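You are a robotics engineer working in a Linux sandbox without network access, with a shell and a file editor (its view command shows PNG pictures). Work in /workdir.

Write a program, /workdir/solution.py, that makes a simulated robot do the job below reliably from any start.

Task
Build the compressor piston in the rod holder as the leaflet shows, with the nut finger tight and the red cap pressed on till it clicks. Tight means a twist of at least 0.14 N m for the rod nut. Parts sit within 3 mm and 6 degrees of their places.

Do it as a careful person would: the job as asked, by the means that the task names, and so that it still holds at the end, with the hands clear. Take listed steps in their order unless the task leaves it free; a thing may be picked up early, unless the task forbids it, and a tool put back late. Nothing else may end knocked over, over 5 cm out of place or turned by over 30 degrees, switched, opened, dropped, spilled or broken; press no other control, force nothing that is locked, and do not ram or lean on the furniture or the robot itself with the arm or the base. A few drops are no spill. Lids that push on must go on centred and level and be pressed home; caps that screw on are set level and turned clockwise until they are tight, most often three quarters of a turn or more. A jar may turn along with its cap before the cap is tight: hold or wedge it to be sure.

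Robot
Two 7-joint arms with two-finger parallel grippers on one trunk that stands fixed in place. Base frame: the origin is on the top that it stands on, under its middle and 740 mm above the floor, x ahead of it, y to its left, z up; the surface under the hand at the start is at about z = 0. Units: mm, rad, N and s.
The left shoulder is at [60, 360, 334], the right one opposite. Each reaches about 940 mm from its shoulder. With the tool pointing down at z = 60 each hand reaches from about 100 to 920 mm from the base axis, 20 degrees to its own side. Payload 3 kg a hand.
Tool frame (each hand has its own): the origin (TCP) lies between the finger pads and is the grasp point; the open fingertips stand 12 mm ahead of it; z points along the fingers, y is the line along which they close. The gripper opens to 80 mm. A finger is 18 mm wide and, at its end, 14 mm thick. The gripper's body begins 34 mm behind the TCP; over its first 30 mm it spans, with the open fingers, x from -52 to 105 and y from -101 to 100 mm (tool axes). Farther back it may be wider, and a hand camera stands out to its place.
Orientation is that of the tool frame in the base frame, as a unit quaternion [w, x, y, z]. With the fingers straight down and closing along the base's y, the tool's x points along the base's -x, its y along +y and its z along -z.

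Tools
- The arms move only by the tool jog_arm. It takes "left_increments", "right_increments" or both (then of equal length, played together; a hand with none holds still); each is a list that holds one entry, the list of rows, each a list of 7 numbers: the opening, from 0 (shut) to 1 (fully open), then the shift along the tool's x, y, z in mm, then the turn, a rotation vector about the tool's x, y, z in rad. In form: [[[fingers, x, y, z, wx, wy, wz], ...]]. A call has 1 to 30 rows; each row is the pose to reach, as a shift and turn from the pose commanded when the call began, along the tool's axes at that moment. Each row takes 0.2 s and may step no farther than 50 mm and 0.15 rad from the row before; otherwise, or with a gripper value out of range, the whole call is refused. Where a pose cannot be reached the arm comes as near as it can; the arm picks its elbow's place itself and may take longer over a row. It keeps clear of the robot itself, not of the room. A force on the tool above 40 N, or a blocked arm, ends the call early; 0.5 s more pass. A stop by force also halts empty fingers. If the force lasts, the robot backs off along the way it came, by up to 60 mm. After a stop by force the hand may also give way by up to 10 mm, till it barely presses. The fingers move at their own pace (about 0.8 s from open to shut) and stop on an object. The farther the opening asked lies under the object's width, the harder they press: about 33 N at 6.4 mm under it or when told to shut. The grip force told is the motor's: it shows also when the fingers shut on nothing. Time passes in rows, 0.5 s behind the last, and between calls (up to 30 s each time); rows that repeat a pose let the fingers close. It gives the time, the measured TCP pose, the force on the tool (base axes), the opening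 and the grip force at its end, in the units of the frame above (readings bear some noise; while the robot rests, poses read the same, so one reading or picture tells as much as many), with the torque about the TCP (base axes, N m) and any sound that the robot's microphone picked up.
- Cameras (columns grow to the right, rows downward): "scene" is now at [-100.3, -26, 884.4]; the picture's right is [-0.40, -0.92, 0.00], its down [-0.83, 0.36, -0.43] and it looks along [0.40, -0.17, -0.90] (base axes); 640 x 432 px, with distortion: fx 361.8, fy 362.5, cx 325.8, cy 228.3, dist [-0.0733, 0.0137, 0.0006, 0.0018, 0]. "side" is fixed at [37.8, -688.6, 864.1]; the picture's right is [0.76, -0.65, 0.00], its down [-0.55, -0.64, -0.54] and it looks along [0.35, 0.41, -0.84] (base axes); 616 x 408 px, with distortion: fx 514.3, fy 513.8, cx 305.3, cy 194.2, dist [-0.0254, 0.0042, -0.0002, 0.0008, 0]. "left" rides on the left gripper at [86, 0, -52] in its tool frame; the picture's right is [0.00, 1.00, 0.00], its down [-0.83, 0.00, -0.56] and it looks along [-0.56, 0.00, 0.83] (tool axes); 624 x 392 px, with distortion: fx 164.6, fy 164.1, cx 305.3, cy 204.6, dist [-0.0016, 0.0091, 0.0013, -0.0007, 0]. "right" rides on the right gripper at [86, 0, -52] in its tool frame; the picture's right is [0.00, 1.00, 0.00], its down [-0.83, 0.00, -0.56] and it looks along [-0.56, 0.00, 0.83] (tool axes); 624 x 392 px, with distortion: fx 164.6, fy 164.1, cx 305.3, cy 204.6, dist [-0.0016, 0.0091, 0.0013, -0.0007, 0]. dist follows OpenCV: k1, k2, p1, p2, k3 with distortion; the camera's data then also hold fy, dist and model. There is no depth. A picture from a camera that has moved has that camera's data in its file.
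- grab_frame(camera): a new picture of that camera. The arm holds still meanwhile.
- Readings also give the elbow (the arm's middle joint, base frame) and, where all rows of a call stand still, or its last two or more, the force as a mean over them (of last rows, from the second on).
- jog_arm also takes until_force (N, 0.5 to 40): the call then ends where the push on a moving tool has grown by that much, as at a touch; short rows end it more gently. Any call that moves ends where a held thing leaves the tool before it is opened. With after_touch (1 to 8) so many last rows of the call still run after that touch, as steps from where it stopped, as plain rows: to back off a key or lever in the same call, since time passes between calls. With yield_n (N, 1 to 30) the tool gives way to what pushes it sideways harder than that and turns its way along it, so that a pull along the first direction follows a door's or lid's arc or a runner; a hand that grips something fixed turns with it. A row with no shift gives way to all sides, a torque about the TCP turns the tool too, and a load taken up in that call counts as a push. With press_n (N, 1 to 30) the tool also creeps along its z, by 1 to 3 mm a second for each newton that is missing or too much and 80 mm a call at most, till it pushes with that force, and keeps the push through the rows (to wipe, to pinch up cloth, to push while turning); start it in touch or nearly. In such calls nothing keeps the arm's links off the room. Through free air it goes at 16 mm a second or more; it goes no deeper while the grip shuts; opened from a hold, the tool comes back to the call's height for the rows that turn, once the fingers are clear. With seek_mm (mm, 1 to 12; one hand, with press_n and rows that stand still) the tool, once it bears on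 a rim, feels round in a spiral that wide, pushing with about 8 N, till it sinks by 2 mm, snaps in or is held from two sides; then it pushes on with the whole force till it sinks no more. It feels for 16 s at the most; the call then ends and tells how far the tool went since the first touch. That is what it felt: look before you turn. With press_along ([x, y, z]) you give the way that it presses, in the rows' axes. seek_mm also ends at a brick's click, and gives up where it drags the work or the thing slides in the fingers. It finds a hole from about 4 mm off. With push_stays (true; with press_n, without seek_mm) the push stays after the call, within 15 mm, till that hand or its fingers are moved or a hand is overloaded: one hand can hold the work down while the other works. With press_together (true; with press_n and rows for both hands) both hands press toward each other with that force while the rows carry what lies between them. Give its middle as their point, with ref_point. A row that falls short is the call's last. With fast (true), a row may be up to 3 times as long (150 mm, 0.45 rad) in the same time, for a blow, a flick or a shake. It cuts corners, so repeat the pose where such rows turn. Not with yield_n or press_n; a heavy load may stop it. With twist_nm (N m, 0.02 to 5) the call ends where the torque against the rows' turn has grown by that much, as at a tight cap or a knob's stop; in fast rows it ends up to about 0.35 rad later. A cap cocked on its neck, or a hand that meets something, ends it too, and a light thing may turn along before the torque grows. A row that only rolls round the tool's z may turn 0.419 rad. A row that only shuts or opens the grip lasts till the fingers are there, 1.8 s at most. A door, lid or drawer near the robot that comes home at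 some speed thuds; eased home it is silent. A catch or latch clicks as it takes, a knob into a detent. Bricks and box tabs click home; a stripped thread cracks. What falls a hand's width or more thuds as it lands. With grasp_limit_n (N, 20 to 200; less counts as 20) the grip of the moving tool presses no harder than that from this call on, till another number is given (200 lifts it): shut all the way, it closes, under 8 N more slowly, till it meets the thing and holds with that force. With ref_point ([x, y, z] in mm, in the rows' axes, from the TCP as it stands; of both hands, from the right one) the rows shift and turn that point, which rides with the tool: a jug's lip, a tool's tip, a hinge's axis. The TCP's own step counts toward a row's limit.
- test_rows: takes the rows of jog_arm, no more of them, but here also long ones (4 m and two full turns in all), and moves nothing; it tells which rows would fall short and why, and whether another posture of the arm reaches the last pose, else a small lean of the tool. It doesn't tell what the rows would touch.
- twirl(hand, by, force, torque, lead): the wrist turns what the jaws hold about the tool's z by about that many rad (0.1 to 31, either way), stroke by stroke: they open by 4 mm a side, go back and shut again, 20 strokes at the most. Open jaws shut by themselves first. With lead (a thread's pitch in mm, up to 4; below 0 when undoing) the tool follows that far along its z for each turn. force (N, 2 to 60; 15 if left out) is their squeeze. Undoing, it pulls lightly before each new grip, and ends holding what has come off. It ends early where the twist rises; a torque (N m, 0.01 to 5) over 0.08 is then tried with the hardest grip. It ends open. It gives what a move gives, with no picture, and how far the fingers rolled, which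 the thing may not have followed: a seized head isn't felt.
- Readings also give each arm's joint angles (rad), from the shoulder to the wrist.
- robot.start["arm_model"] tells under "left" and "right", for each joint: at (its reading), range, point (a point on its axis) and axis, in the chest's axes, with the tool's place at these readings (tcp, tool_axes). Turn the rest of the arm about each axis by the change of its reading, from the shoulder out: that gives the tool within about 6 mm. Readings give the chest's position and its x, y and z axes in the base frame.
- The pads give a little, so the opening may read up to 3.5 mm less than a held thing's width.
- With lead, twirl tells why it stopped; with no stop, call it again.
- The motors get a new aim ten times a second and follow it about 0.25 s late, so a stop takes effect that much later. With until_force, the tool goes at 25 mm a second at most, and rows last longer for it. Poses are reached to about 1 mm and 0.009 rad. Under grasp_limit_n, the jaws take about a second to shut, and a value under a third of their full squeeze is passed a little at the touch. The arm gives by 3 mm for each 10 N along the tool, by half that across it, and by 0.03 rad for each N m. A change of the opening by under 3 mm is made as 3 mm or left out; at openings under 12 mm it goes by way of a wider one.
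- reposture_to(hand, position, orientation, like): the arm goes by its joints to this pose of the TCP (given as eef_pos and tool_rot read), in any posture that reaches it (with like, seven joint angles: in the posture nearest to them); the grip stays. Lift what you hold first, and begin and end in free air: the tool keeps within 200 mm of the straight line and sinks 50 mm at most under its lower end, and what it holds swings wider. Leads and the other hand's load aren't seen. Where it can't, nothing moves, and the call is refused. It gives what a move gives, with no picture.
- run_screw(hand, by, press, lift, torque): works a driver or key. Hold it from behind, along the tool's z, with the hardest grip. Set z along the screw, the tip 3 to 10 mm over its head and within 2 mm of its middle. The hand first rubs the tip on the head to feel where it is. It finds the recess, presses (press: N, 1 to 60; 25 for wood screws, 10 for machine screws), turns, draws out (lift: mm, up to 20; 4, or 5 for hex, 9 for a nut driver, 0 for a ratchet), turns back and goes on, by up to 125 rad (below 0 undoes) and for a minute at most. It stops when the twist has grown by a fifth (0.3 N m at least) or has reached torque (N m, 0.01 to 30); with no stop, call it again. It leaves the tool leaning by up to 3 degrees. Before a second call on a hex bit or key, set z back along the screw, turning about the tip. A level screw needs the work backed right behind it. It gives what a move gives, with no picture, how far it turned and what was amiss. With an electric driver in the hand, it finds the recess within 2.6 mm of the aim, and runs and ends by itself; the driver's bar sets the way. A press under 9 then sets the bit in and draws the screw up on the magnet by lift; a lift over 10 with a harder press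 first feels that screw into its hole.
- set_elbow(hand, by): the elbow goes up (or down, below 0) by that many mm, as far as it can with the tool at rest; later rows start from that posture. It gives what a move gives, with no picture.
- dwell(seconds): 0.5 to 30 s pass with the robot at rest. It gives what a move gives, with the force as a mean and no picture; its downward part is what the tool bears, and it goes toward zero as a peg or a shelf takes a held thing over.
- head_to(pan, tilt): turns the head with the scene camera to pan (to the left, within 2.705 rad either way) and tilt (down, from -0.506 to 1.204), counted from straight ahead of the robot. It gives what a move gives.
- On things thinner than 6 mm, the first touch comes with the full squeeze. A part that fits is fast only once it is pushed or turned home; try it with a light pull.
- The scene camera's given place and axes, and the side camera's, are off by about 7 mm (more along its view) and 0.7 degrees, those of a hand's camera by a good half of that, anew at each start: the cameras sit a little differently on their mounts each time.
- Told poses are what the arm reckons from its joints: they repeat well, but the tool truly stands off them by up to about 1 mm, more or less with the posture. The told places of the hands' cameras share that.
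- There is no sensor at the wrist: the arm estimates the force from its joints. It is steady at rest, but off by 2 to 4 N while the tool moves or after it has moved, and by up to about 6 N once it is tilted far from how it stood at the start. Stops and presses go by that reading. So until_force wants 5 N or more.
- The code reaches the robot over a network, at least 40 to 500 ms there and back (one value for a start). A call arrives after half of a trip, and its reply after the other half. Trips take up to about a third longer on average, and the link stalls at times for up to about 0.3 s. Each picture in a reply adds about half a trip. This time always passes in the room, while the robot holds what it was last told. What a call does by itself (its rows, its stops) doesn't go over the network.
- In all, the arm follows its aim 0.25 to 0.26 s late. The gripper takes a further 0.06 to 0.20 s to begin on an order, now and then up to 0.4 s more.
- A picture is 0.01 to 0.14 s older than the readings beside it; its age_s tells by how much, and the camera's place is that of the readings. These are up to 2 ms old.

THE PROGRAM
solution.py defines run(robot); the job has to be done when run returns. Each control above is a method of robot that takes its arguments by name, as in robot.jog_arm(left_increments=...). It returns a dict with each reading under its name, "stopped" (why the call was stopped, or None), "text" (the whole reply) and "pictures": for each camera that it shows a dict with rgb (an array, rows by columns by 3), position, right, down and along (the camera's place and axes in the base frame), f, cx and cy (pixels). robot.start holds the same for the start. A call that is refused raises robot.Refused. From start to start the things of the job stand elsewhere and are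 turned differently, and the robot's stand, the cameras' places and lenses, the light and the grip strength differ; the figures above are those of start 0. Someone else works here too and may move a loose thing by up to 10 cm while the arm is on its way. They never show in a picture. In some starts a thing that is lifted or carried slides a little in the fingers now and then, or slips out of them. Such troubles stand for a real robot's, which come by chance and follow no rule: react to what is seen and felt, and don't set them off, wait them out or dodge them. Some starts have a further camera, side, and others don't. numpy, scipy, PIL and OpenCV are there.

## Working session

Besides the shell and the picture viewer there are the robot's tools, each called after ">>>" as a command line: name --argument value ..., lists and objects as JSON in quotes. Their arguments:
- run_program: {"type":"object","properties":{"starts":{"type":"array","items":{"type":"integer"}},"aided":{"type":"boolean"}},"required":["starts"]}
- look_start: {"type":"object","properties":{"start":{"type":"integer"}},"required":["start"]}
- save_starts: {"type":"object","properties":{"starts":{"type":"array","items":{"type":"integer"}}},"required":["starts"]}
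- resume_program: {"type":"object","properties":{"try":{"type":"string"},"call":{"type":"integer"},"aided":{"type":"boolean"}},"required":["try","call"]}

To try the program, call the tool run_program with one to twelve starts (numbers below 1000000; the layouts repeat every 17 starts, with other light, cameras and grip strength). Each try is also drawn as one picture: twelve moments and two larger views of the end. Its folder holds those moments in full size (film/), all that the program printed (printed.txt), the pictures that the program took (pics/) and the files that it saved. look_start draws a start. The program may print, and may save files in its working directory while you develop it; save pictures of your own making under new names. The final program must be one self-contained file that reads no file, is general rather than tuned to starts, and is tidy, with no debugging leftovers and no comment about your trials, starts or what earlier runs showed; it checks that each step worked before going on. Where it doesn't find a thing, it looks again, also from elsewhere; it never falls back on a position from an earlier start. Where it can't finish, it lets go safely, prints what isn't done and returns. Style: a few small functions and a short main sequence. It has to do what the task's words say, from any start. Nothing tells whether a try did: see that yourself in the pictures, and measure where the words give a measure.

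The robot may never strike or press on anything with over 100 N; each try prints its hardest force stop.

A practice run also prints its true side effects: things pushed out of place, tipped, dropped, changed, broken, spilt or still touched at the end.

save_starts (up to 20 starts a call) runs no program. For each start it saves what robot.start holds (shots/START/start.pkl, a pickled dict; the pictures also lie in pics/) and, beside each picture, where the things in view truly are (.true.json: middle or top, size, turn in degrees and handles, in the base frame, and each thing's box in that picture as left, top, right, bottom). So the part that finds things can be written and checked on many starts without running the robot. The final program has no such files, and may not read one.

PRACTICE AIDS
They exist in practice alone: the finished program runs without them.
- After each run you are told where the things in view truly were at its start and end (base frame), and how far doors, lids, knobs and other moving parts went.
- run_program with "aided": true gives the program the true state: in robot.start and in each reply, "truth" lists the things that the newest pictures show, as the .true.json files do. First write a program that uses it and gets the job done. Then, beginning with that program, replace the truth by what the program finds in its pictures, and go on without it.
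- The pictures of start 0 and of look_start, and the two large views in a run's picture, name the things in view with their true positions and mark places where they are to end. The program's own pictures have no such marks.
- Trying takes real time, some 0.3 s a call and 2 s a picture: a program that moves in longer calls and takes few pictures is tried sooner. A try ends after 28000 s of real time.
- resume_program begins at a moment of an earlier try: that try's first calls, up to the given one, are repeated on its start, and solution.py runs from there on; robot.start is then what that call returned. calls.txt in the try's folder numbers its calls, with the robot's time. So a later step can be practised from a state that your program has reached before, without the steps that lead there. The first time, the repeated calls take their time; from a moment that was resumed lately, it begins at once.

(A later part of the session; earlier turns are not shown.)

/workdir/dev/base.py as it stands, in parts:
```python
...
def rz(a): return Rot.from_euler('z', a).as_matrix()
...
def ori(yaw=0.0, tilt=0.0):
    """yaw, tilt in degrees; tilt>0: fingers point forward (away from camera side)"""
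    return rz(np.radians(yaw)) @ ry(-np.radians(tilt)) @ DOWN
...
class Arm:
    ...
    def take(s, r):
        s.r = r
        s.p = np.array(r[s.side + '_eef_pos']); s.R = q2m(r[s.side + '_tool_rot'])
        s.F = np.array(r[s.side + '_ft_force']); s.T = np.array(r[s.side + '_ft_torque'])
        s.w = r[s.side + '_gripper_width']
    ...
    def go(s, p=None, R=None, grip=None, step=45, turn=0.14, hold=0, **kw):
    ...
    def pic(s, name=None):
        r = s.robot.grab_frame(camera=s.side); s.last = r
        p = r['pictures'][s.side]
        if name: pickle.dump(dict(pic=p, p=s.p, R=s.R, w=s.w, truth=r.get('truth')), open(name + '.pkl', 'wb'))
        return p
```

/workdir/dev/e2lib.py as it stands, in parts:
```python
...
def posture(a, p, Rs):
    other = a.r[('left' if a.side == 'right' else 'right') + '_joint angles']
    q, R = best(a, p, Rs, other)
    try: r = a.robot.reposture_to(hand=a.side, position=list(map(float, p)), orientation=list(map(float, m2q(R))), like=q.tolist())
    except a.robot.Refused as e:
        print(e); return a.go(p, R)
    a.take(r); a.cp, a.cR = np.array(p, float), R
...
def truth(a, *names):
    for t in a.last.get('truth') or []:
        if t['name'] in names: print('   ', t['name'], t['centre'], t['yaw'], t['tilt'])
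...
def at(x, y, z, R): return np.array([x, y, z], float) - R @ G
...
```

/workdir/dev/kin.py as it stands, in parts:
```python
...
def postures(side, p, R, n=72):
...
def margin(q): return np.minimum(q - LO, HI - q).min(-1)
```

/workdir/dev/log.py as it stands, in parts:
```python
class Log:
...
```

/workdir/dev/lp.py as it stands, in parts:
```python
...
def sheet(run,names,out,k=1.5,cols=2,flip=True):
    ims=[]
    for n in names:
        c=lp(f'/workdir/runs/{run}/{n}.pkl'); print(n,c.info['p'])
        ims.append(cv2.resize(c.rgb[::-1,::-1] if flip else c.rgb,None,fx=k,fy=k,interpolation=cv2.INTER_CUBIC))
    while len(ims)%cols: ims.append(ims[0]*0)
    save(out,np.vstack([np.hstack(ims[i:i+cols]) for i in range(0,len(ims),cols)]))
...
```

View /workdir/start0/pics/000_scene.png

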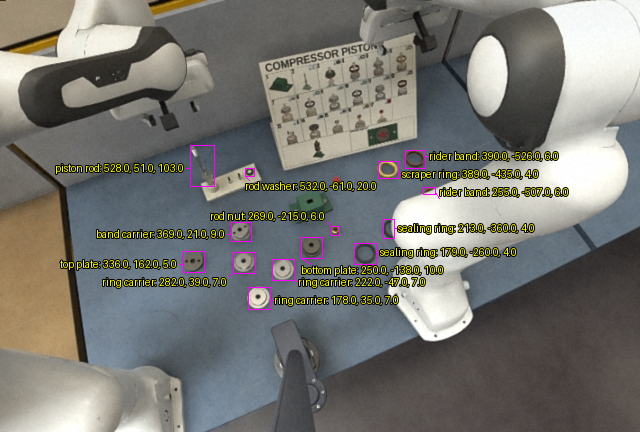

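View /workdir/start0/pics/000_right.png

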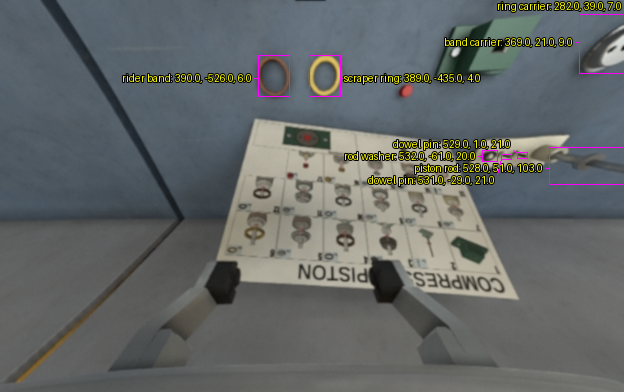

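```bash
cd /workdir; ls shots/0 shots/0/pics runs/003_start0 runs/008_start0; cat shots/0/pics/*scene.true.json | head -c 3000; cat runs/008_start0/log.txt | cut -c1-220 | head -70
```

```text
runs/003_start0:
bandc0.pkl
bandc1.pkl
bottom0.pkl
bottom1.pkl
calls.txt
cap0.pkl
film
film.png
holder0.pkl
holder1.pkl
holder2.pkl
leaf0.pkl
leaf1.pkl
leaf2.pkl
leaf3.pkl
leaf4.pkl
leaf5.pkl
leaf6.pkl
leaf7.pkl
leaf8.pkl
nut0.pkl
nut1.pkl
pics
pins0.pkl
printed.txt
rider0.pkl
ringc0.pkl
ringc1.pkl
rod0.pkl
rod1.pkl
rod2.pkl
scraper0.pkl
solution.py
top0.pkl
top1.pkl

runs/008_start0:
bottom plate_above.pkl
bottom plate_done.pkl
bottom plate_down.pkl
bottom plate_held.pkl
bottom plate_open.pkl
bottom plate_over.pkl
calls.txt
film
film.png
gap.pkl
log.txt
pics
printed.txt
rider band_above.pkl
rider band_done.pkl
rider band_down.pkl
rider band_held.pkl
rider band_open.pkl
rider band_over.pkl
solution.py

shots/0:
pics
start.pkl

shots/0/pics:
000_left.json
000_left.png
000_left.true.json
000_right.json
000_right.png
000_right.true.json
000_scene.json
000_scene.png
000_scene.true.json
000_side.json
000_side.png
000_side.true.json
{"time_s": 0.0, "things": [{"name": "piston rod", "centre": [528.0, 51.0, 103.0], "size": [30.0, 30.0, 185.0], "yaw": -88.0, "tilt": 0, "foot_top_z": [10.0, 195.0], "box": [190, 145, 214, 186]}, {"name": "bottom plate", "centre": [250.0, -138.0, 10.0], "size": [54.0, 54.0, 20.0], "yaw": -68.0, "tilt": 0, "foot_top_z": [0.0, 20.0], "box": [301, 237, 322, 258]}, {"name": "rider band", "centre": [255.0, -507.0, 6.0], "size": [56.0, 56.0, 12.0], "yaw": -111.0, "tilt": 0, "foot_top_z": [0.0, 12.0], "box": [423, 187, 435, 194]}, {"name": "ring carrier", "centre": [222.0, -47.0, 7.0], "size": [54.0, 54.0, 13.0], "yaw": -96.0, "tilt": 0, "foot_top_z": [0.0, 13.0], "box":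 [272, 259, 294, 280]}, {"name": "scraper ring", "centre": [389.0, -435.0, 4.0], "size": [56.0, 56.0, 8.0], "yaw": -71.0, "tilt": 0, "foot_top_z": [0.0, 8.0], "box": [378, 161, 398, 178]}, {"name": "ring carrier", "centre": [178.0, 35.0, 7.0], "size": [54.0, 54.0, 13.0], "yaw": -78.0, "tilt": 0, "foot_top_z": [0.0, 13.0], "box": [248, 287, 270, 309]}, {"name": "sealing ring", "centre": [179.0, -260.0, 4.0], "size": [56.0, 56.0, 8.0], "yaw": -81.0, "tilt": 0, "foot_top_z": [0.0, 8.0], "box": [354, 243, 376, 264]}, {"name": "ring carrier", "centre": [282.0, 39.0, 7.0], "size": [54.0, 54.0, 13.0], "yaw": -114.0, "tilt": 0, "foot_top_z": [0.0, 13.0], "box": [233, 252, 255, 273]}, {"name": "sealing ring", "centre": [213.0, -360.0, 4.0], "size": [56.0, 56.0, 8.0], "yaw": -95.0, "tilt": 0, "foot_top_z": [0.0, 8.0], "box": [383, 219, 394, 238]}, {"name": "band carrier", "centre": [369.0, 21.0, 9.0], "size": [54.0, 54.0, 17.0], "yaw": -79.0, "tilt": 0, "foot_top_z": [0.0, 17.0], "box": [231, 222, 251, 241]}, {"name": "rider band", "centre": [390.0, -526.0, 6.0], "size": [56.0, 56.0, 12.0], "yaw": -98.0, "tilt": 0, "foot_top_z": [0.0, 12.0], "box": [405, 150, 425, 168]}, {"name": "dowel pin", "centre": [529.0, 1.0, 21.0], "size": [6.0, 6.0, 21.0], "yaw": -88.0, "tilt": 0, "foot_top_z": [10.0, 31.0]}, {"name": "dowel pin", "centre": [531.0, -29.0, 21.0], "size": [6.0, 6.0, 21.0], "yaw": -88.0, "tilt": 0, "foot_top_z": [10.0, 31.0]}, {"name": "top plate", "centre": [336.0, 162.0, 5.0], "size": [54.0, 54.0, 10.0], "yaw": -111.0, "tilt": 0, "foot_top_z": [0.0, 10.0], "box": [183, 251, 204, 272]}, {"name": "rod washer", "centre": [532.0, -61.0, 20.0], "size": [24.0, 24.0, 4.0], "yaw": -88.0, "tilt": 0, "foot_top_z": [18.0, 22.0], "box": [245, 168, 254, 176]}, {"name": "rod nut", "centre":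 [269.0, -215.0, 6.0], "size": [19.0, 22.0, 12.0], "yaw": -104.0, "tilt": 0, "foot_top_z": [0.0, 12.0], "box": [331, 226, 339, 235]}]}1 reposture_to r t 57.8 p [360.4, -179.1, 243.8] w 39.5 0.1 F [-0.5, 3.0, 0.4] T [-0.21, 0.09, 0.11] q [0.84, -0.05, -0.16, 2.36, -0.24, 1.52, -0.27] {'like': [0.9, -0.05, -0.22, 2.36, -0.25, 1.52, -0.26]} stops so far: 
2 jog_arm r t 59.0 p [360.4, -179.1, 243.8] w 79.5 0.0 F [-0.5, 3.0, 0.4] T [-0.17, 0.06, 0.14] q [0.84, -0.05, -0.16, 2.36, -0.24, 1.52, -0.27]  stops so far: 1, the hardest at 40 N
3 jog_arm r t 63.9 p [360.9, -179.0, 133.5] w 79.5 0.1 F [0.1, 2.1, 0.9] T [-0.07, -0.02, 0.14] q [0.82, 0.18, -0.15, 2.42, -0.24, 1.24, -0.23] {'until_force': 6} stops so far: 1, the hardest at 40 N
4 grab_frame {'camera': 'right'} taken
5 jog_arm r t 66.6 p [370.1, -161.3, 133.5] w 79.5 0.1 F [-1.6, 1.9, -0.6] T [-0.26, 0.0, 0.16] q [0.88, 0.22, -0.2, 2.35, -0.21, 1.26, -0.24] {'until_force': 6} stops so far: 1, the hardest at 40 N
6 jog_arm r t 67.4 p [360.9, -178.9, 133.4] w 79.5 0.0 F [0.0, 2.3, -0.5] T [-0.34, 0.06, 0.02] q [0.87, 0.18, -0.2, 2.42, -0.23, 1.23, -0.24]  stops so far: 1, the hardest at 40 N
7 jog_arm r t 69.5 p [354.9, -187.8, 133.2] w 79.5 0.0 F [-1.1, 5.7, -1.8] T [-0.5, 0.2, 0.29] q [0.87, 0.16, -0.21, 2.45, -0.24, 1.22, -0.24] {'until_force': 6} stops so far: 1, the hardest at 40 N | stopped in row 8 (r
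8 jog_arm r t 70.3 p [360.3, -180.1, 133.6] w 79.5 0.0 F [-0.9, 2.2, -1.1] T [-0.31, 0.12, 0.17] q [0.87, 0.18, -0.2, 2.42, -0.23, 1.23, -0.24]  stops so far: 1, the hardest at 40 N
9 jog_arm r t 73.7 p [360.5, -179.2, 97.2] w 79.5 0.0 F [0.8, 2.1, 1.9] T [-0.13, 0.11, -0.06] q [0.86, 0.27, -0.19, 2.41, -0.22, 1.14, -0.23] {'until_force': 6} stops so far: 1, the hardest at 40 N | stopped in row 14 (
10 jog_arm r t 74.4 p [360.5, -179.0, 113.3] w 79.5 0.1 F [-2.0, 2.0, -1.0] T [-0.38, -0.16, 0.15] q [0.86, 0.23, -0.19, 2.42, -0.23, 1.18, -0.23]  stops so far: 1, the hardest at 40 N
11 jog_arm r t 77.0 p [370.7, -161.8, 113.7] w 79.5 0.0 F [-0.6, 2.1, -0.3] T [-0.17, -0.04, 0.09] q [0.86, 0.27, -0.18, 2.35, -0.21, 1.21, -0.23] {'until_force': 6} stops so far: 1, the hardest at 40 N
12 jog_arm r t 77.8 p [361.3, -178.8, 113.6] w 79.5 0.0 F [-1.5, 2.9, -1.3] T [-0.25, -0.01, 0.1] q [0.85, 0.23, -0.18, 2.42, -0.23, 1.18, -0.23]  stops so far: 1, the hardest at 40 N
13 jog_arm r t 79.9 p [355.9, -187.5, 113.4] w 79.5 0.0 F [-0.2, 4.3, -0.2] T [-0.24, 0.09, -0.01] q [0.85, 0.21, -0.19, 2.45, -0.24, 1.18, -0.23] {'until_force': 6} stops so far: 1, the hardest at 40 N | stopped in row 
14 jog_arm r t 80.7 p [360.6, -179.0, 114.2] w 79.5 0.0 F [-1.3, 1.4, 0.3] T [-0.04, -0.05, -0.05] q [0.85, 0.23, -0.18, 2.42, -0.23, 1.19, -0.23]  stops so far: 1, the hardest at 40 N
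15 jog_arm r t 81.8 p [360.2, -180.0, 244.0] w 79.5 0.1 F [-1.0, 1.9, -0.2] T [-0.14, -0.04, 0.05] q [0.84, -0.05, -0.16, 2.36, -0.25, 1.51, -0.27]  stops so far: 1, the hardest at 40 N
16 reposture_to r t 83.2 p [321.3, -340.3, 243.8] w 79.5 0.0 F [-1.3, 4.0, -1.2] T [-0.33, 0.08, 0.34] q [0.48, -0.3, -0.43, 2.6, -0.04, 1.53, 0.14] {'like': [0.51, -0.3, -0.45, 2.6, -0.05, 1.53, 0.14]} stops so far: 1, 
17 jog_arm r t 84.8 p [321.2, -339.9, 28.6] w 51.5 0.0 F [-0.9, 1.8, 0.0] T [-0.31, 0.06, 0.13] q [0.51, 0.37, -0.4, 2.62, 0.25, 0.92, -0.14]  stops so far: 1, the hardest at 40 N
18 jog_arm r t 87.2 p [321.4, -339.9, 14.9] w 51.5 0.0 F [-1.0, 2.8, 0.6] T [-0.31, -0.03, 0.21] q [0.49, 0.42, -0.38, 2.61, 0.27, 0.89, -0.16] {'until_force': 6} stops so far: 1, the hardest at 40 N | stopped in row 9 (
19 jog_arm r t 88.0 p [320.9, -339.8, 28.3] w 51.5 0.1 F [-1.2, 3.2, -0.8] T [-0.24, 0.0, 0.2] q [0.5, 0.37, -0.39, 2.62, 0.24, 0.92, -0.14]  stops so far: 1, the hardest at 40 N
20 jog_arm r t 90.0 p [319.6, -340.4, 30.6] w 51.5 0.1 F [2.5, 3.2, 0.7] T [-0.35, 0.26, 0.03] q [-0.09, 0.24, 0.45, 2.97, 1.15, -0.12, -0.8]  stops so far: 1, the hardest at 40 N
21 jog_arm r t 92.7 p [319.8, -340.3, 12.1] w 51.5 0.0 F [0.5, 0.5, 1.6] T [0.04, -0.09, 0.0] q [-0.31, 0.39, 0.62, 2.94, 1.08, -0.26, -0.79] {'until_force': 6} stops so far: 2, the hardest at 40 N | stopped in row 11 (r
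22 jog_arm r t 95.4 p [319.4, -339.6, 163.2] w 51.5 0.1 F [0.7, 1.9, -0.4] T [-0.21, 0.11, 0.0] q [-1.66, 0.16, 1.84, 2.62, 2.85, -0.57, -2.71]  right hand out of reach, approached as far as the arm can: row 4 (row 4: jo
23 reposture_to r t 101.0 p [249.4, -137.5, 243.3] w 51.5 0.2 F [0.4, 1.5, -0.4] T [-0.02, -0.09, -0.17] q [-1.2, 0.51, 2.42, 2.7, -0.77, 1.52, -0.4] {'like': [-1.27, 0.48, 2.48, 2.71, -0.74, 1.5, -0.42]} stops so far: 2
24 jog_arm r t 102.2 p [249.3, -137.5, 243.3] w 79.5 0.0 F [0.4, 1.5, -0.3] T [-0.02, -0.1, -0.17] q [-1.2, 0.51, 2.42, 2.7, -0.77, 1.52, -0.4]  stops so far: 2, the hardest at 40 N
25 jog_arm r t 103.7 p [249.2, -137.1, 63.8] w 79.5 0.1 F [0.8, 0.7, -1.9] T [-0.06, -0.02, -0.08] q [-1.11, -0.26, 2.29, 2.76, -0.55, 0.74, -0.43]  stops so far: 2, the hardest at 40 N
26 grab_frame {'camera': 'right'} taken
27 jog_arm r t 105.2 p [249.5, -136.6, 26.6] w 79.5 0.0 F [0.9, 1.3, 0.1] T [-0.04, 0.01, -0.04] q [-1.18, -0.44, 2.39, 2.73, -0.44, 0.6, -0.47]  stops so far: 2, the hardest at 40 N
28 grab_frame {'camera': 'right'} taken
29 jog_arm r t 106.7 p [249.5, -136.5, 26.6] w 0.0 25.7 F [0.9, 1.3, 0.1] T [-0.03, 0.03, -0.04] q [-1.18, -0.44, 2.39, 2.73, -0.44, 0.6, -0.47]  stops so far: 2, the hardest at 40 N
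30 jog_arm r t 108.0 p [249.3, -137.2, 53.1] w 0.0 25.2 F [2.0, 1.8, -1.2] T [-0.15, 0.1, -0.14] q [-1.11, -0.32, 2.3, 2.76, -0.51, 0.69, -0.45]  stops so far: 2, the hardest at 40 N
31 grab_frame {'camera': 'right'} taken
32 jog_arm r t 109.7 p [249.2, -137.3, 243.7] w 0.0 25.8 F [0.0, 1.4, -2.8] T [-0.21, -0.16, -0.13] q [-1.15, 0.54, 2.37, 2.7, -0.79, 1.55, -0.38]  stops so far: 2, the hardest at 40 N
33 reposture_to r t 111.0 p [360.0, -178.8, 243.2] w 0.0 26.1 F [0.5, 2.8, 0.2] T [-0.28, 0.04, 0.03] q [-1.2, 0.35, 2.03, 2.47, -0.69, 1.54, -0.33] {'like': [-1.22, 0.33, 2.05, 2.47, -0.68, 1.53, -0.34]} stops so far: 2
34 jog_arm r t 112.0 p [360.4, -178.8, 228.6] w 0.0 25.9 F [-0.4, 1.7, 0.5] T [-0.05, 0.11, 0.06] q [-1.18, 0.3, 1.99, 2.49, -0.69, 1.48, -0.33]  stops so far: 2, the hardest at 40 N
35 grab_frame {'camera': 'right'} taken
36 jog_arm r t 113.8 p [360.2, -178.9, 210.0] w 0.0 25.5 F [-0.8, 2.2, 3.7] T [-0.1, 0.02, -0.15] q [-1.13, 0.25, 1.93, 2.51, -0.67, 1.41, -0.34] {'until_force': 8} stops so far: 2, the hardest at 40 N | stopped in row 5
37 grab_frame {'camera': 'right'} taken
38 jog_arm r t 115.3 p [360.2, -178.9, 209.9] w 80.0 0.0 F [-0.7, 2.4, 1.5] T [-0.11, 0.04, -0.13] q [-1.13, 0.25, 1.93, 2.51, -0.67, 1.41, -0.34]  stops so far: 2, the hardest at 40 N
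39 jog_arm r t 116.1 p [360.2, -179.3, 243.8] w 80.0 0.1 F [-0.6, 2.4, 0.0] T [-0.2, -0.09, -0.08] q [-1.18, 0.37, 2.02, 2.48, -0.71, 1.55, -0.32]  stops so far: 2, the hardest at 40 N
40 grab_frame {'camera': 'right'} taken
41 reposture_to r t 119.2 p [255.6, -507.6, 243.3] w 80.0 0.1 F [-0.7, 2.2, -0.5] T [-0.15, 0.09, 0.04] q [-1.22, -0.4, 0.62, 2.65, 0.09, 1.53, -0.24] {'like': [-1.28, -0.41, 0.67, 2.65, 0.11, 1.54, -0.26]} stops so far:
42 jog_arm r t 120.0 p [255.7, -507.6, 243.3] w 80.0 0.1 F [-0.7, 2.5, -0.5] T [-0.18, 0.07, 0.04] q [-1.22, -0.4, 0.62, 2.65, 0.09, 1.54, -0.24]  stops so far: 2, the hardest at 40 N
43 jog_arm r t 121.5 p [256.0, -507.2, 63.6] w 80.0 0.0 F [0.9, 3.1, 0.5] T [-0.33, 0.1, 0.24] q [-1.25, 0.23, 0.59, 2.7, -0.23, 0.99, 0.1]  stops so far: 2, the hardest at 40 N
44 grab_frame {'camera': 'right'} taken
45 jog_arm r t 123.2 p [255.7, -507.0, 17.5] w 80.0 0.0 F [-1.0, 1.6, 0.4] T [-0.24, -0.13, 0.05] q [-1.24, 0.42, 0.53, 2.66, -0.39, 0.89, 0.22]  stops so far: 2, the hardest at 40 N
46 grab_frame {'camera': 'right'} taken
47 jog_arm r t 125.0 p [255.7, -507.0, 17.5] w 55.0 33.2 F [-1.1, 1.4, 0.5] T [-0.21, -0.13, 0.05] q [-1.24, 0.42, 0.53, 2.66, -0.39, 0.89, 0.22]  stops so far: 2, the hardest at 40 N
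48 jog_arm r t 126.6 p [255.9, -507.8, 53.4] w 55.0 33.0 F [0.2, 1.8, -0.9] T [-0.2, 0.2, 0.28] q [-1.27, 0.28, 0.6, 2.69, -0.27, 0.96, 0.13]  stops so far: 2, the hardest at 40 N
49 grab_frame {'camera': 'right'} taken
50 jog_arm r t 128.2 p [256.1, -508.0, 243.8] w 55.0 32.9 F [-0.1, 1.1, -2.0] T [-0.11, 0.18, 0.13] q [-1.24, -0.4, 0.63, 2.65, 0.1, 1.54, -0.24]  stops so far: 2, the hardest at 40 N
51 reposture_to r t 131.1 p [360.7, -179.2, 243.3] w 55.0 32.7 F [-0.5, 2.9, -1.1] T [-0.18, 0.07, 0.19] q [-0.81, -0.45, 1.44, 2.37, 0.08, 1.48, -0.61] {'like': [-0.79, -0.41, 1.43, 2.37, 0.05, 1.48, -0.58]} stops so fa
52 jog_arm r t 132.0 p [360.4, -179.6, 228.7] w 55.0 32.7 F [0.1, 2.0, -1.1] T [-0.07, 0.02, -0.03] q [-0.85, -0.43, 1.49, 2.38, 0.07, 1.44, -0.59]  stops so far: 2, the hardest at 40 N
53 grab_frame {'camera': 'right'} taken
54 jog_arm r t 138.5 p [360.1, -178.9, 101.1] w 55.0 33.5 F [-0.2, 1.9, -1.0] T [-0.09, 0.02, 0.0] q [-1.31, -0.6, 2.03, 2.42, 0.27, 1.16, -0.64] {'until_force': 8} stops so far: 2, the hardest at 40 N
55 grab_frame {'camera': 'right'} taken
56 jog_arm r t 139.6 p [360.1, -178.9, 101.1] w 80.0 0.1 F [-0.2, 1.9, -0.7] T [-0.09, 0.01, 0.01] q [-1.31, -0.6, 2.03, 2.42, 0.27, 1.16, -0.64]  stops so far: 2, the hardest at 40 N
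57 jog_arm r t 140.9 p [361.1, -178.6, 244.2] w 80.0 0.2 F [-0.7, 2.0, 0.6] T [-0.21, -0.09, 0.02] q [-0.79, -0.42, 1.42, 2.37, 0.05, 1.47, -0.59]  stops so far: 2, the hardest at 40 N
58 grab_frame {'camera': 'right'} taken
```

```bash
cd /workdir; cat > /tmp/a.py <<'E'
from lp import *
sheet('003_start0',['leaf0','leaf2','leaf4','leaf7'],'/workdir/v/a.png',k=1.6)
sheet('008_start0',['rider band_above','rider band_held','rider band_over','rider band_done'],'/workdir/v/b.png',k=1.5)
E
PYTHONPATH=dev python /tmp/a.py
```

```text
Traceback (most recent call last):
  File "/tmp/a.py", line 1, in <module>
    from lp import *
  File "/workdir/dev/lp.py", line 2, in <module>
    from cam import *
  File "/workdir/dev/cam.py", line 2, in <module>
    import numpy as np, cv2
ModuleNotFoundError: No module named 'cv2'
```

View /workdir/v/a.png

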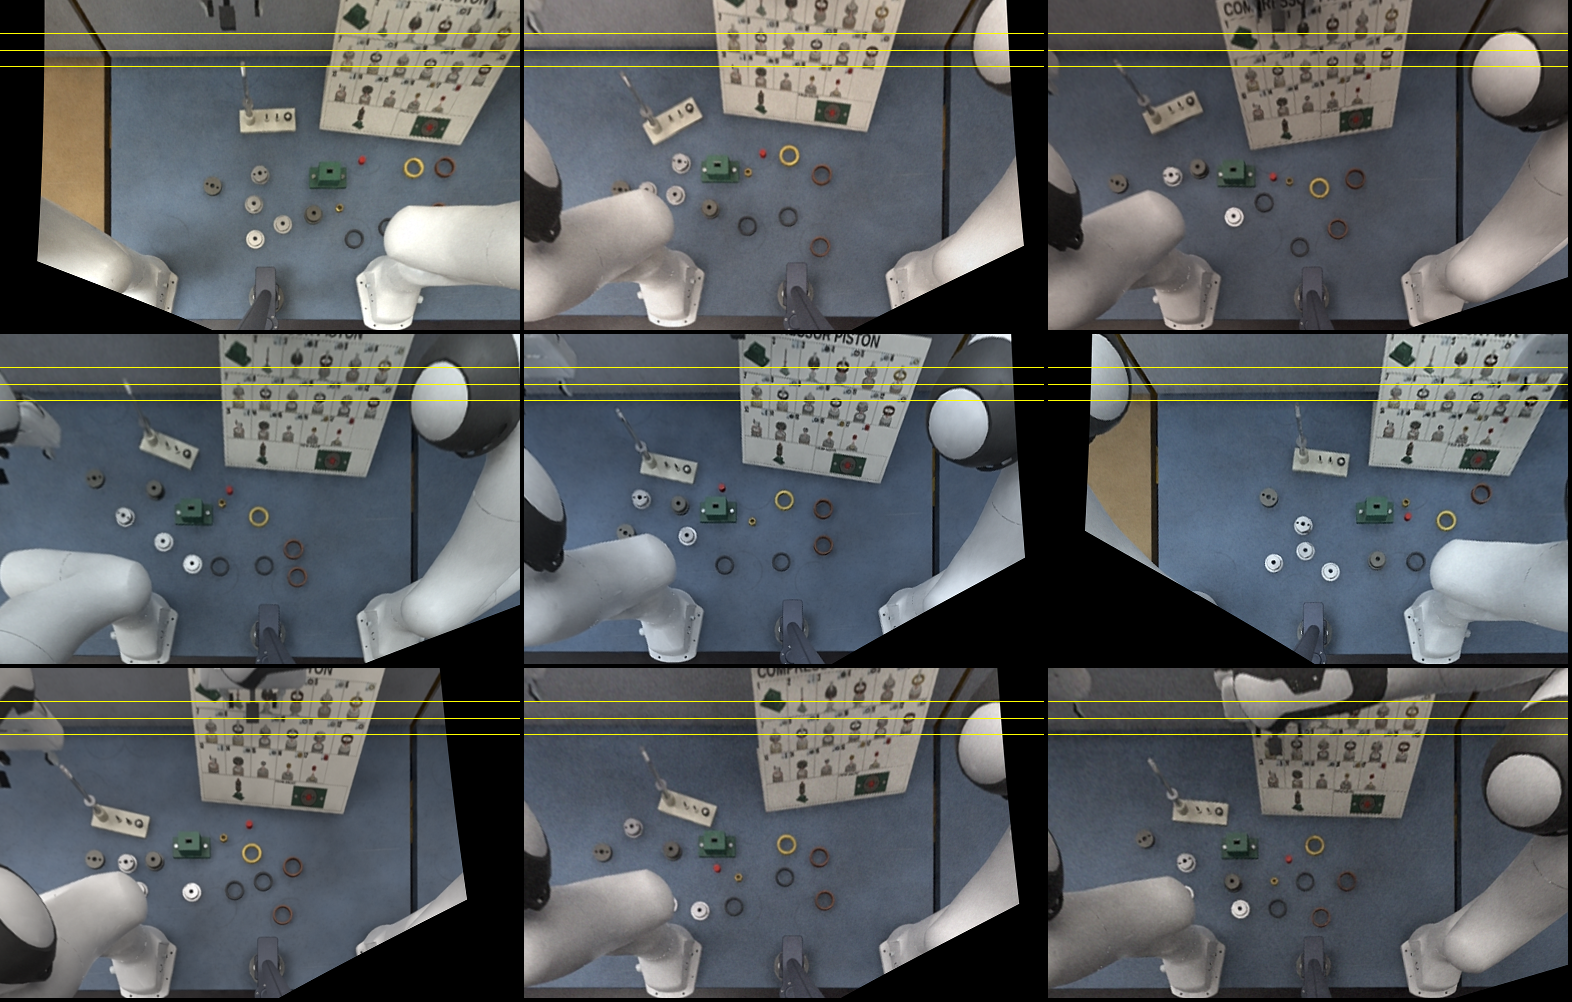

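View /workdir/v/b.png

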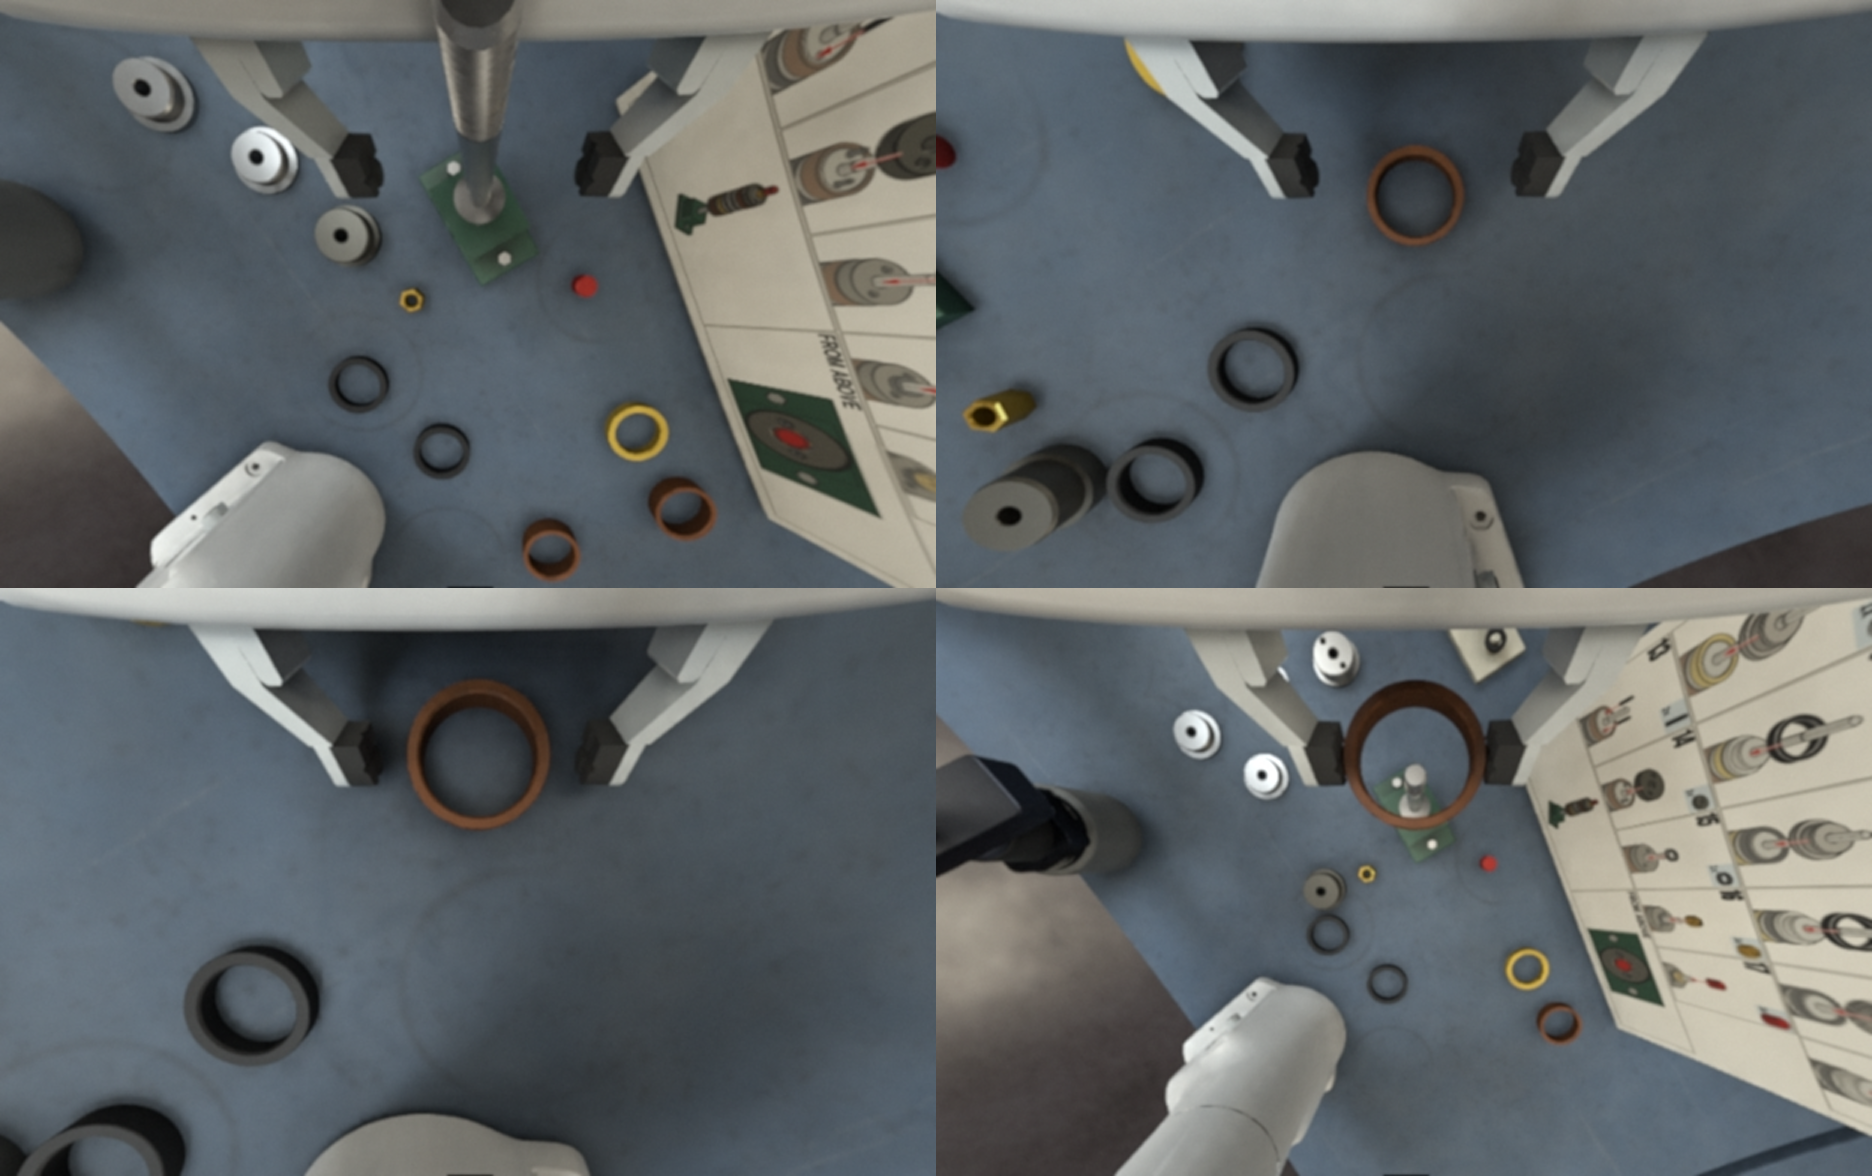

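```bash
cd /workdir; echo $PYTHONPATH; cat > /workdir/dev/py <<'E'
#!/bin/bash
PYTHONPATH=$PYTHONPATH:/workdir/dev exec python "$@"
E
chmod +x dev/py; cat > /tmp/a.py <<'E'
from lp import *
sheet('003_start0',['leaf0','leaf2','leaf4','leaf7'],'/workdir/v/a.png',k=1.6)
E
dev/py /tmp/a.py
```

```text
leaf0 [ 617.4 -239.7  279.3]
leaf2 [ 583.9 -518.6  280.2]
leaf4 [ 564.1 -375.9  213.3]
leaf7 [ 529.1 -373.5  149.7]
```

View /workdir/v/a.png

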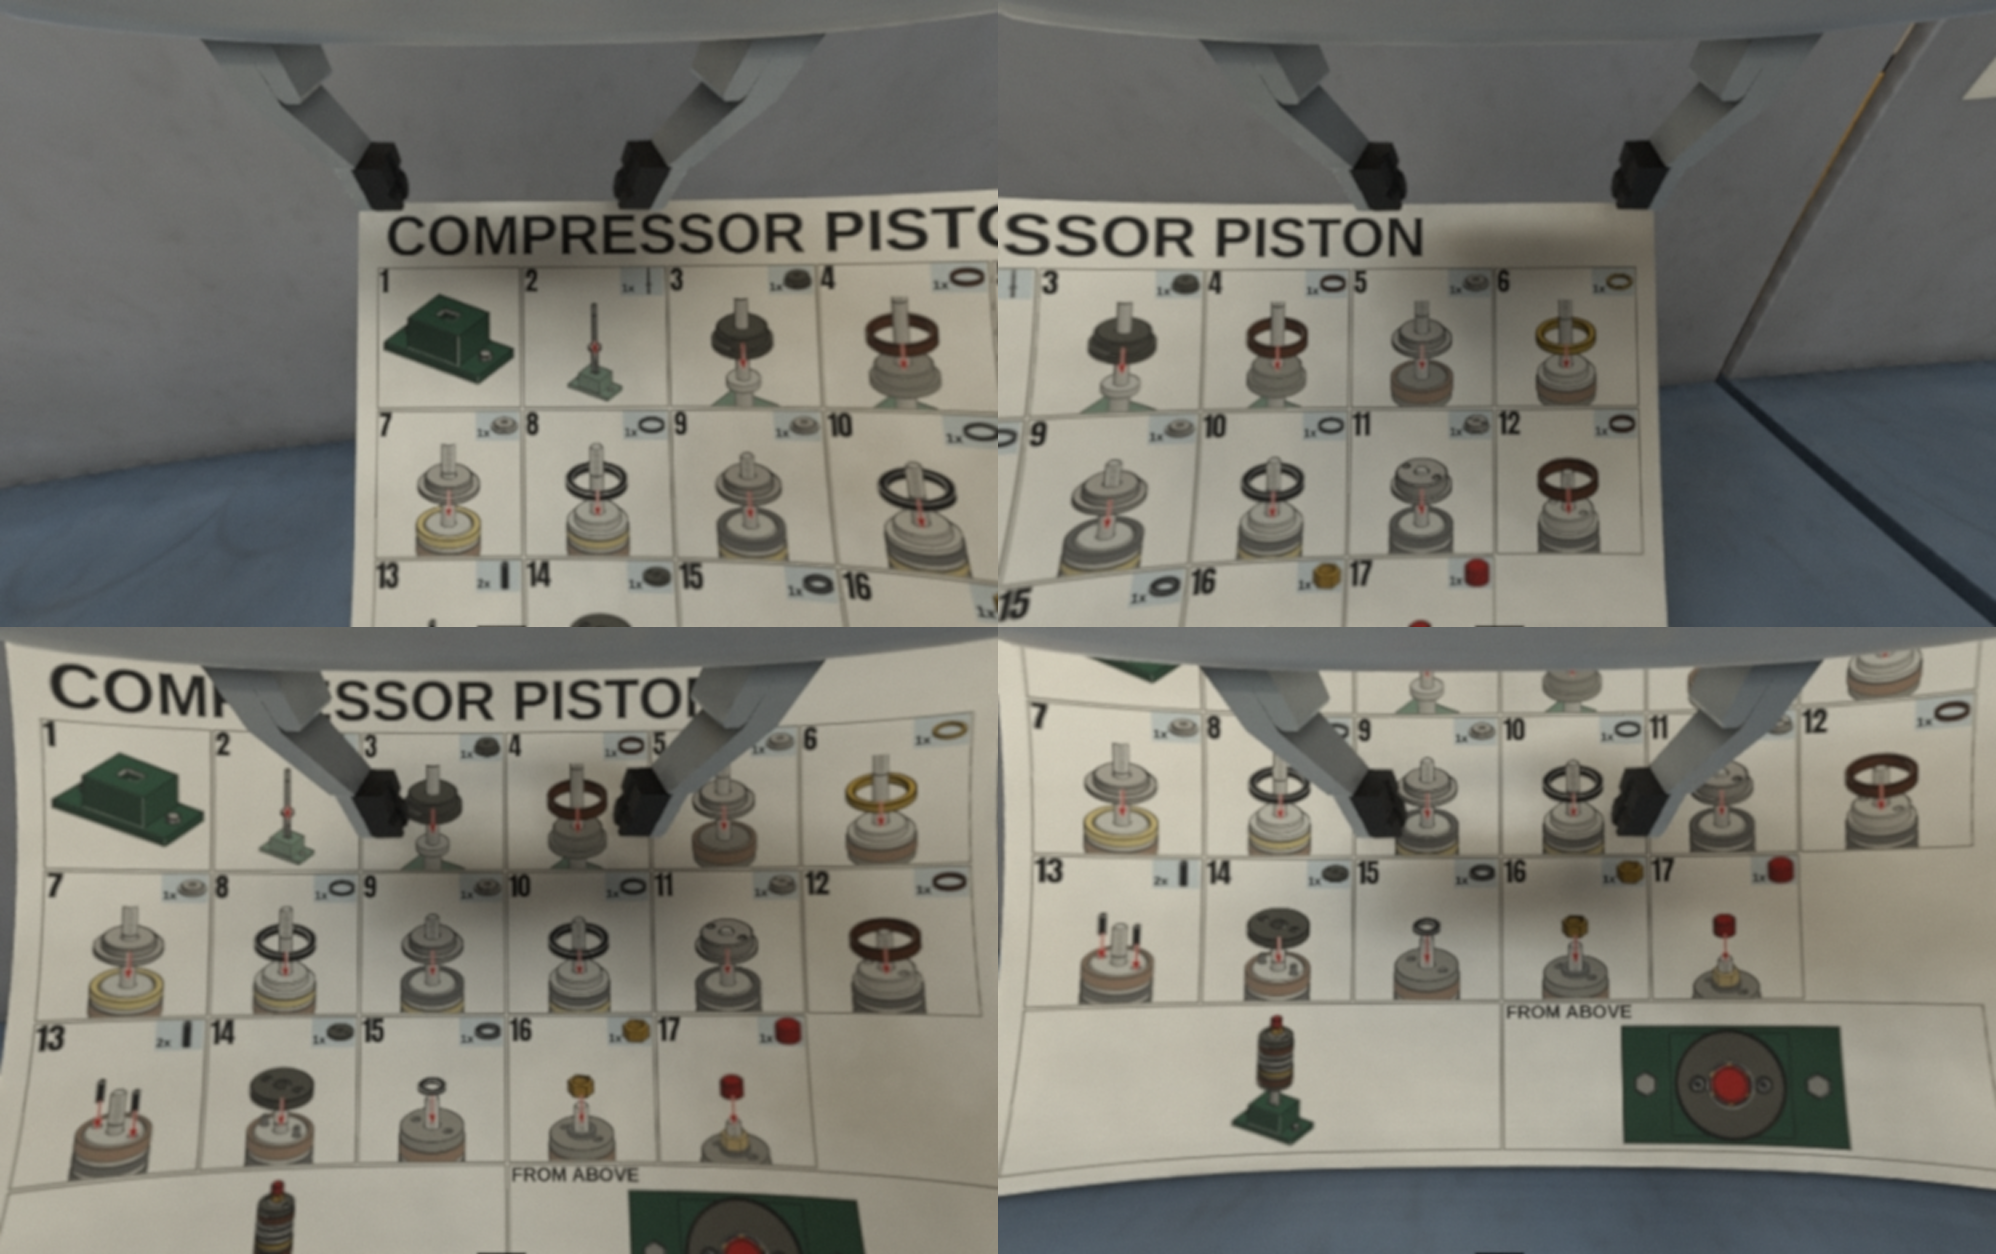

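```bash
cd /workdir; cat > dev/e3lib.py <<'E'
def find(A, name, near):
    c = [t for t in A.last['truth'] if t['name'] == name]
    return min(c, key=lambda t: np.hypot(*(np.array(t['centre'][:2]) - near))) if c else None
def gp(A): return (A.p + A.R @ G).round(1)
def tpick(A, name, tag, x, y, z, yaw, **kw):
    R = ori(yaw, TILT)
    posture(A, at(x, y, 240, R), [R]); A.go(grip=1)
    for i in range(3):
        A.go(at(x, y, 55, R), hold=1); A.pic(tag + '_above')
        t = find(A, name, (x, y)); d = np.hypot(t['centre'][0] - x, t['centre'][1] - y); x, y = t['centre'][:2]
        if d < 5: break
    A.go(at(x, y, z, R), step=15, hold=1); A.pic(tag + '_open'); print(tag, 'pick G', gp(A))
    A.go(grip=0, **kw); A.go(at(x, y, 40, R), step=10, hold=1); A.pic(tag + '_held'); truth(A, name); print('   w', A.w, 'G', gp(A))
    A.go(at(x, y, 240, R))
    return t
def tplace(A, name, tag, zg, z, yaw, X=360, Y=-180, off=(0, 0)):
    """zg: grip height above the part's bottom; z: bottom's goal"""
    R = ori(yaw, TILT); u = rz(np.radians(yaw))[:2, 0]
    posture(A, at(X, Y, 240, R), [R])
    A.go(at(X + 38 * u[0], Y + 38 * u[1], 200 + zg, R), hold=1); A.pic(tag + '_side'); truth(A, 'piston rod')
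    A.go(at(X, Y, 200 + zg, R), hold=1); A.pic(tag + '_over'); t = find(A, name, (X, Y)); print('   over', t['centre'], t['tilt'], t['yaw'], 'G', gp(A), 'w', A.w)
    X += off[0]; Y += off[1]
    A.go(at(X, Y, 200 + zg, R))
    r = A.go(at(X, Y, 183 + zg, R), step=2, until_force=6); print('   enter', gp(A), A.F)
    if r['stopped']:
        d = (A.cR.T @ [0, 0, -1]).tolist()
        r = A.robot.jog_arm(**{A.side + '_increments': [[[0, 0, 0, 0, 0, 0, 0]] * 3]}, press_n=6, seek_mm=4, press_along=d); A.take(r); A.cp, A.cR = A.p.copy(), A.R.copy()
        print('   seek', gp(A), A.F, r['text'].split('\n')[-2:]); X, Y = gp(A)[:2]
    r = A.go(at(X, Y, z + zg - 3, R), step=6, until_force=8); print('   down', gp(A), A.F); A.pic(tag + '_down'); t = find(A, name, (X, Y)); print('   ', t and (t['centre'], t['tilt']))
    A.go(grip=1); A.go(at(X, Y, 195, R), hold=1); A.pic(tag + '_done'); t = find(A, name, (X, Y)); print('   done', t and (t['centre'], t['foot_top_z'], t['tilt'], t['yaw']))
    A.go(at(X, Y, 240, R))
E
cat > dev/e3.py <<'E'
def run(robot):
    robot = Log(robot)
    L, A = Arm(robot, 'left'), Arm(robot, 'right')
    tpick(A, 'bottom plate', 'p1', 250, -138, 13, 120); tplace(A, 'bottom plate', 'p1', 13, 80, 90)
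    tpick(A, 'rider band', 'p2', 255, -507, 4, -30); tplace(A, 'rider band', 'p2', 4, 88, 90)
    tpick(A, 'ring carrier', 'p3', 222, -47, 8, -60); tplace(A, 'ring carrier', 'p3', 8, 100, 90, off=(1.5, 0))
    tpick(A, 'scraper ring', 'p4', 389, -435, 3, 150); tplace(A, 'scraper ring', 'p4', 3, 105, 90)
E
cat dev/base.py dev/kin.py dev/log.py dev/e2lib.py dev/e3lib.py dev/e3.py > solution.py; python - <<'E'
import sys; sys.path.insert(0,'/workdir')
from solution import *
for xy,yaws in (((222,-47),range(-180,180,30)),((389,-435),range(-180,180,30)),((360,-180),range(-180,180,30))):
    print(xy)
    for y in yaws:
        R=ori(y,-41); o=[]
        for z in (5,240):
            q=postures('right',at(*xy,z,R),R); o.append(round(margin(q).max(),2) if len(q) else None)
        print('  ',y,o, (R@[0,0,-1]).round(2))
E
```

```text
(222, -47)
   -180 [np.float64(0.36), np.float64(0.19)] [-0.66 -0.    0.75]
   -150 [np.float64(0.36), np.float64(0.23)] [-0.57 -0.33  0.75]
   -120 [None, np.float64(0.26)] [-0.33 -0.57  0.75]
   -90 [np.float64(0.31), np.float64(0.29)] [ 0.   -0.66  0.75]
   -60 [np.float64(0.49), np.float64(0.17)] [ 0.33 -0.57  0.75]
   -30 [np.float64(0.44), np.float64(0.41)] [ 0.57 -0.33  0.75]
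   0 [np.float64(0.63), np.float64(0.62)] [0.66 0.   0.75]
   30 [np.float64(0.75), np.float64(0.76)] [0.57 0.33 0.75]
   60 [np.float64(0.77), np.float64(0.79)] [0.33 0.57 0.75]
   90 [np.float64(0.76), np.float64(0.77)] [0.   0.66 0.75]
   120 [np.float64(0.65), np.float64(0.65)] [-0.33  0.57  0.75]
   150 [np.float64(0.47), np.float64(0.46)] [-0.57  0.33  0.75]
(389, -435)
   -180 [np.float64(0.06), np.float64(0.24)] [-0.66 -0.    0.75]
   -150 [np.float64(0.4), np.float64(0.13)] [-0.57 -0.33  0.75]
   -120 [np.float64(0.34), np.float64(0.24)] [-0.33 -0.57  0.75]
   -90 [np.float64(0.49), np.float64(0.49)] [ 0.   -0.66  0.75]
   -60 [np.float64(0.66), np.float64(0.67)] [ 0.33 -0.57  0.75]
   -30 [np.float64(0.73), np.float64(0.75)] [ 0.57 -0.33  0.75]
   0 [np.float64(0.72), np.float64(0.75)] [0.66 0.   0.75]
   30 [np.float64(0.67), np.float64(0.68)] [0.57 0.33 0.75]
   60 [np.float64(0.52), np.float64(0.53)] [0.33 0.57 0.75]
   90 [np.float64(0.36), np.float64(0.29)] [0.   0.66 0.75]
   120 [np.float64(0.44), np.float64(0.09)] [-0.33  0.57  0.75]
   150 [np.float64(0.15), np.float64(0.25)] [-0.57  0.33  0.75]
(360, -180)
   -180 [np.float64(0.33), np.float64(0.25)] [-0.66 -0.    0.75]
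   -150 [None, np.float64(0.25)] [-0.57 -0.33  0.75]
   -120 [np.float64(0.32), np.float64(0.27)] [-0.33 -0.57  0.75]
   -90 [np.float64(0.45), np.float64(0.16)] [ 0.   -0.66  0.75]
   -60 [np.float64(0.46), np.float64(0.43)] [ 0.33 -0.57  0.75]
   -30 [np.float64(0.62), np.float64(0.63)] [ 0.57 -0.33  0.75]
   0 [np.float64(0.74), np.float64(0.76)] [0.66 0.   0.75]
   30 [np.float64(0.76), np.float64(0.79)] [0.57 0.33 0.75]
   60 [np.float64(0.74), np.float64(0.76)] [0.33 0.57 0.75]
   90 [np.float64(0.64), np.float64(0.63)] [0.   0.66 0.75]
   120 [np.float64(0.45), np.float64(0.42)] [-0.33  0.57  0.75]
   150 [np.float64(0.37), np.float64(0.18)] [-0.57  0.33  0.75]
```

```bash
cd /workdir; sed -i "s/389, -435, 3, 150/389, -435, 3, -90/; s/222, -47, 8, -60/222, -47, 8, 60/" dev/e3.py; cat dev/base.py dev/kin.py dev/log.py dev/e2lib.py dev/e3lib.py dev/e3.py > solution.py
```

```text
(no output)
```

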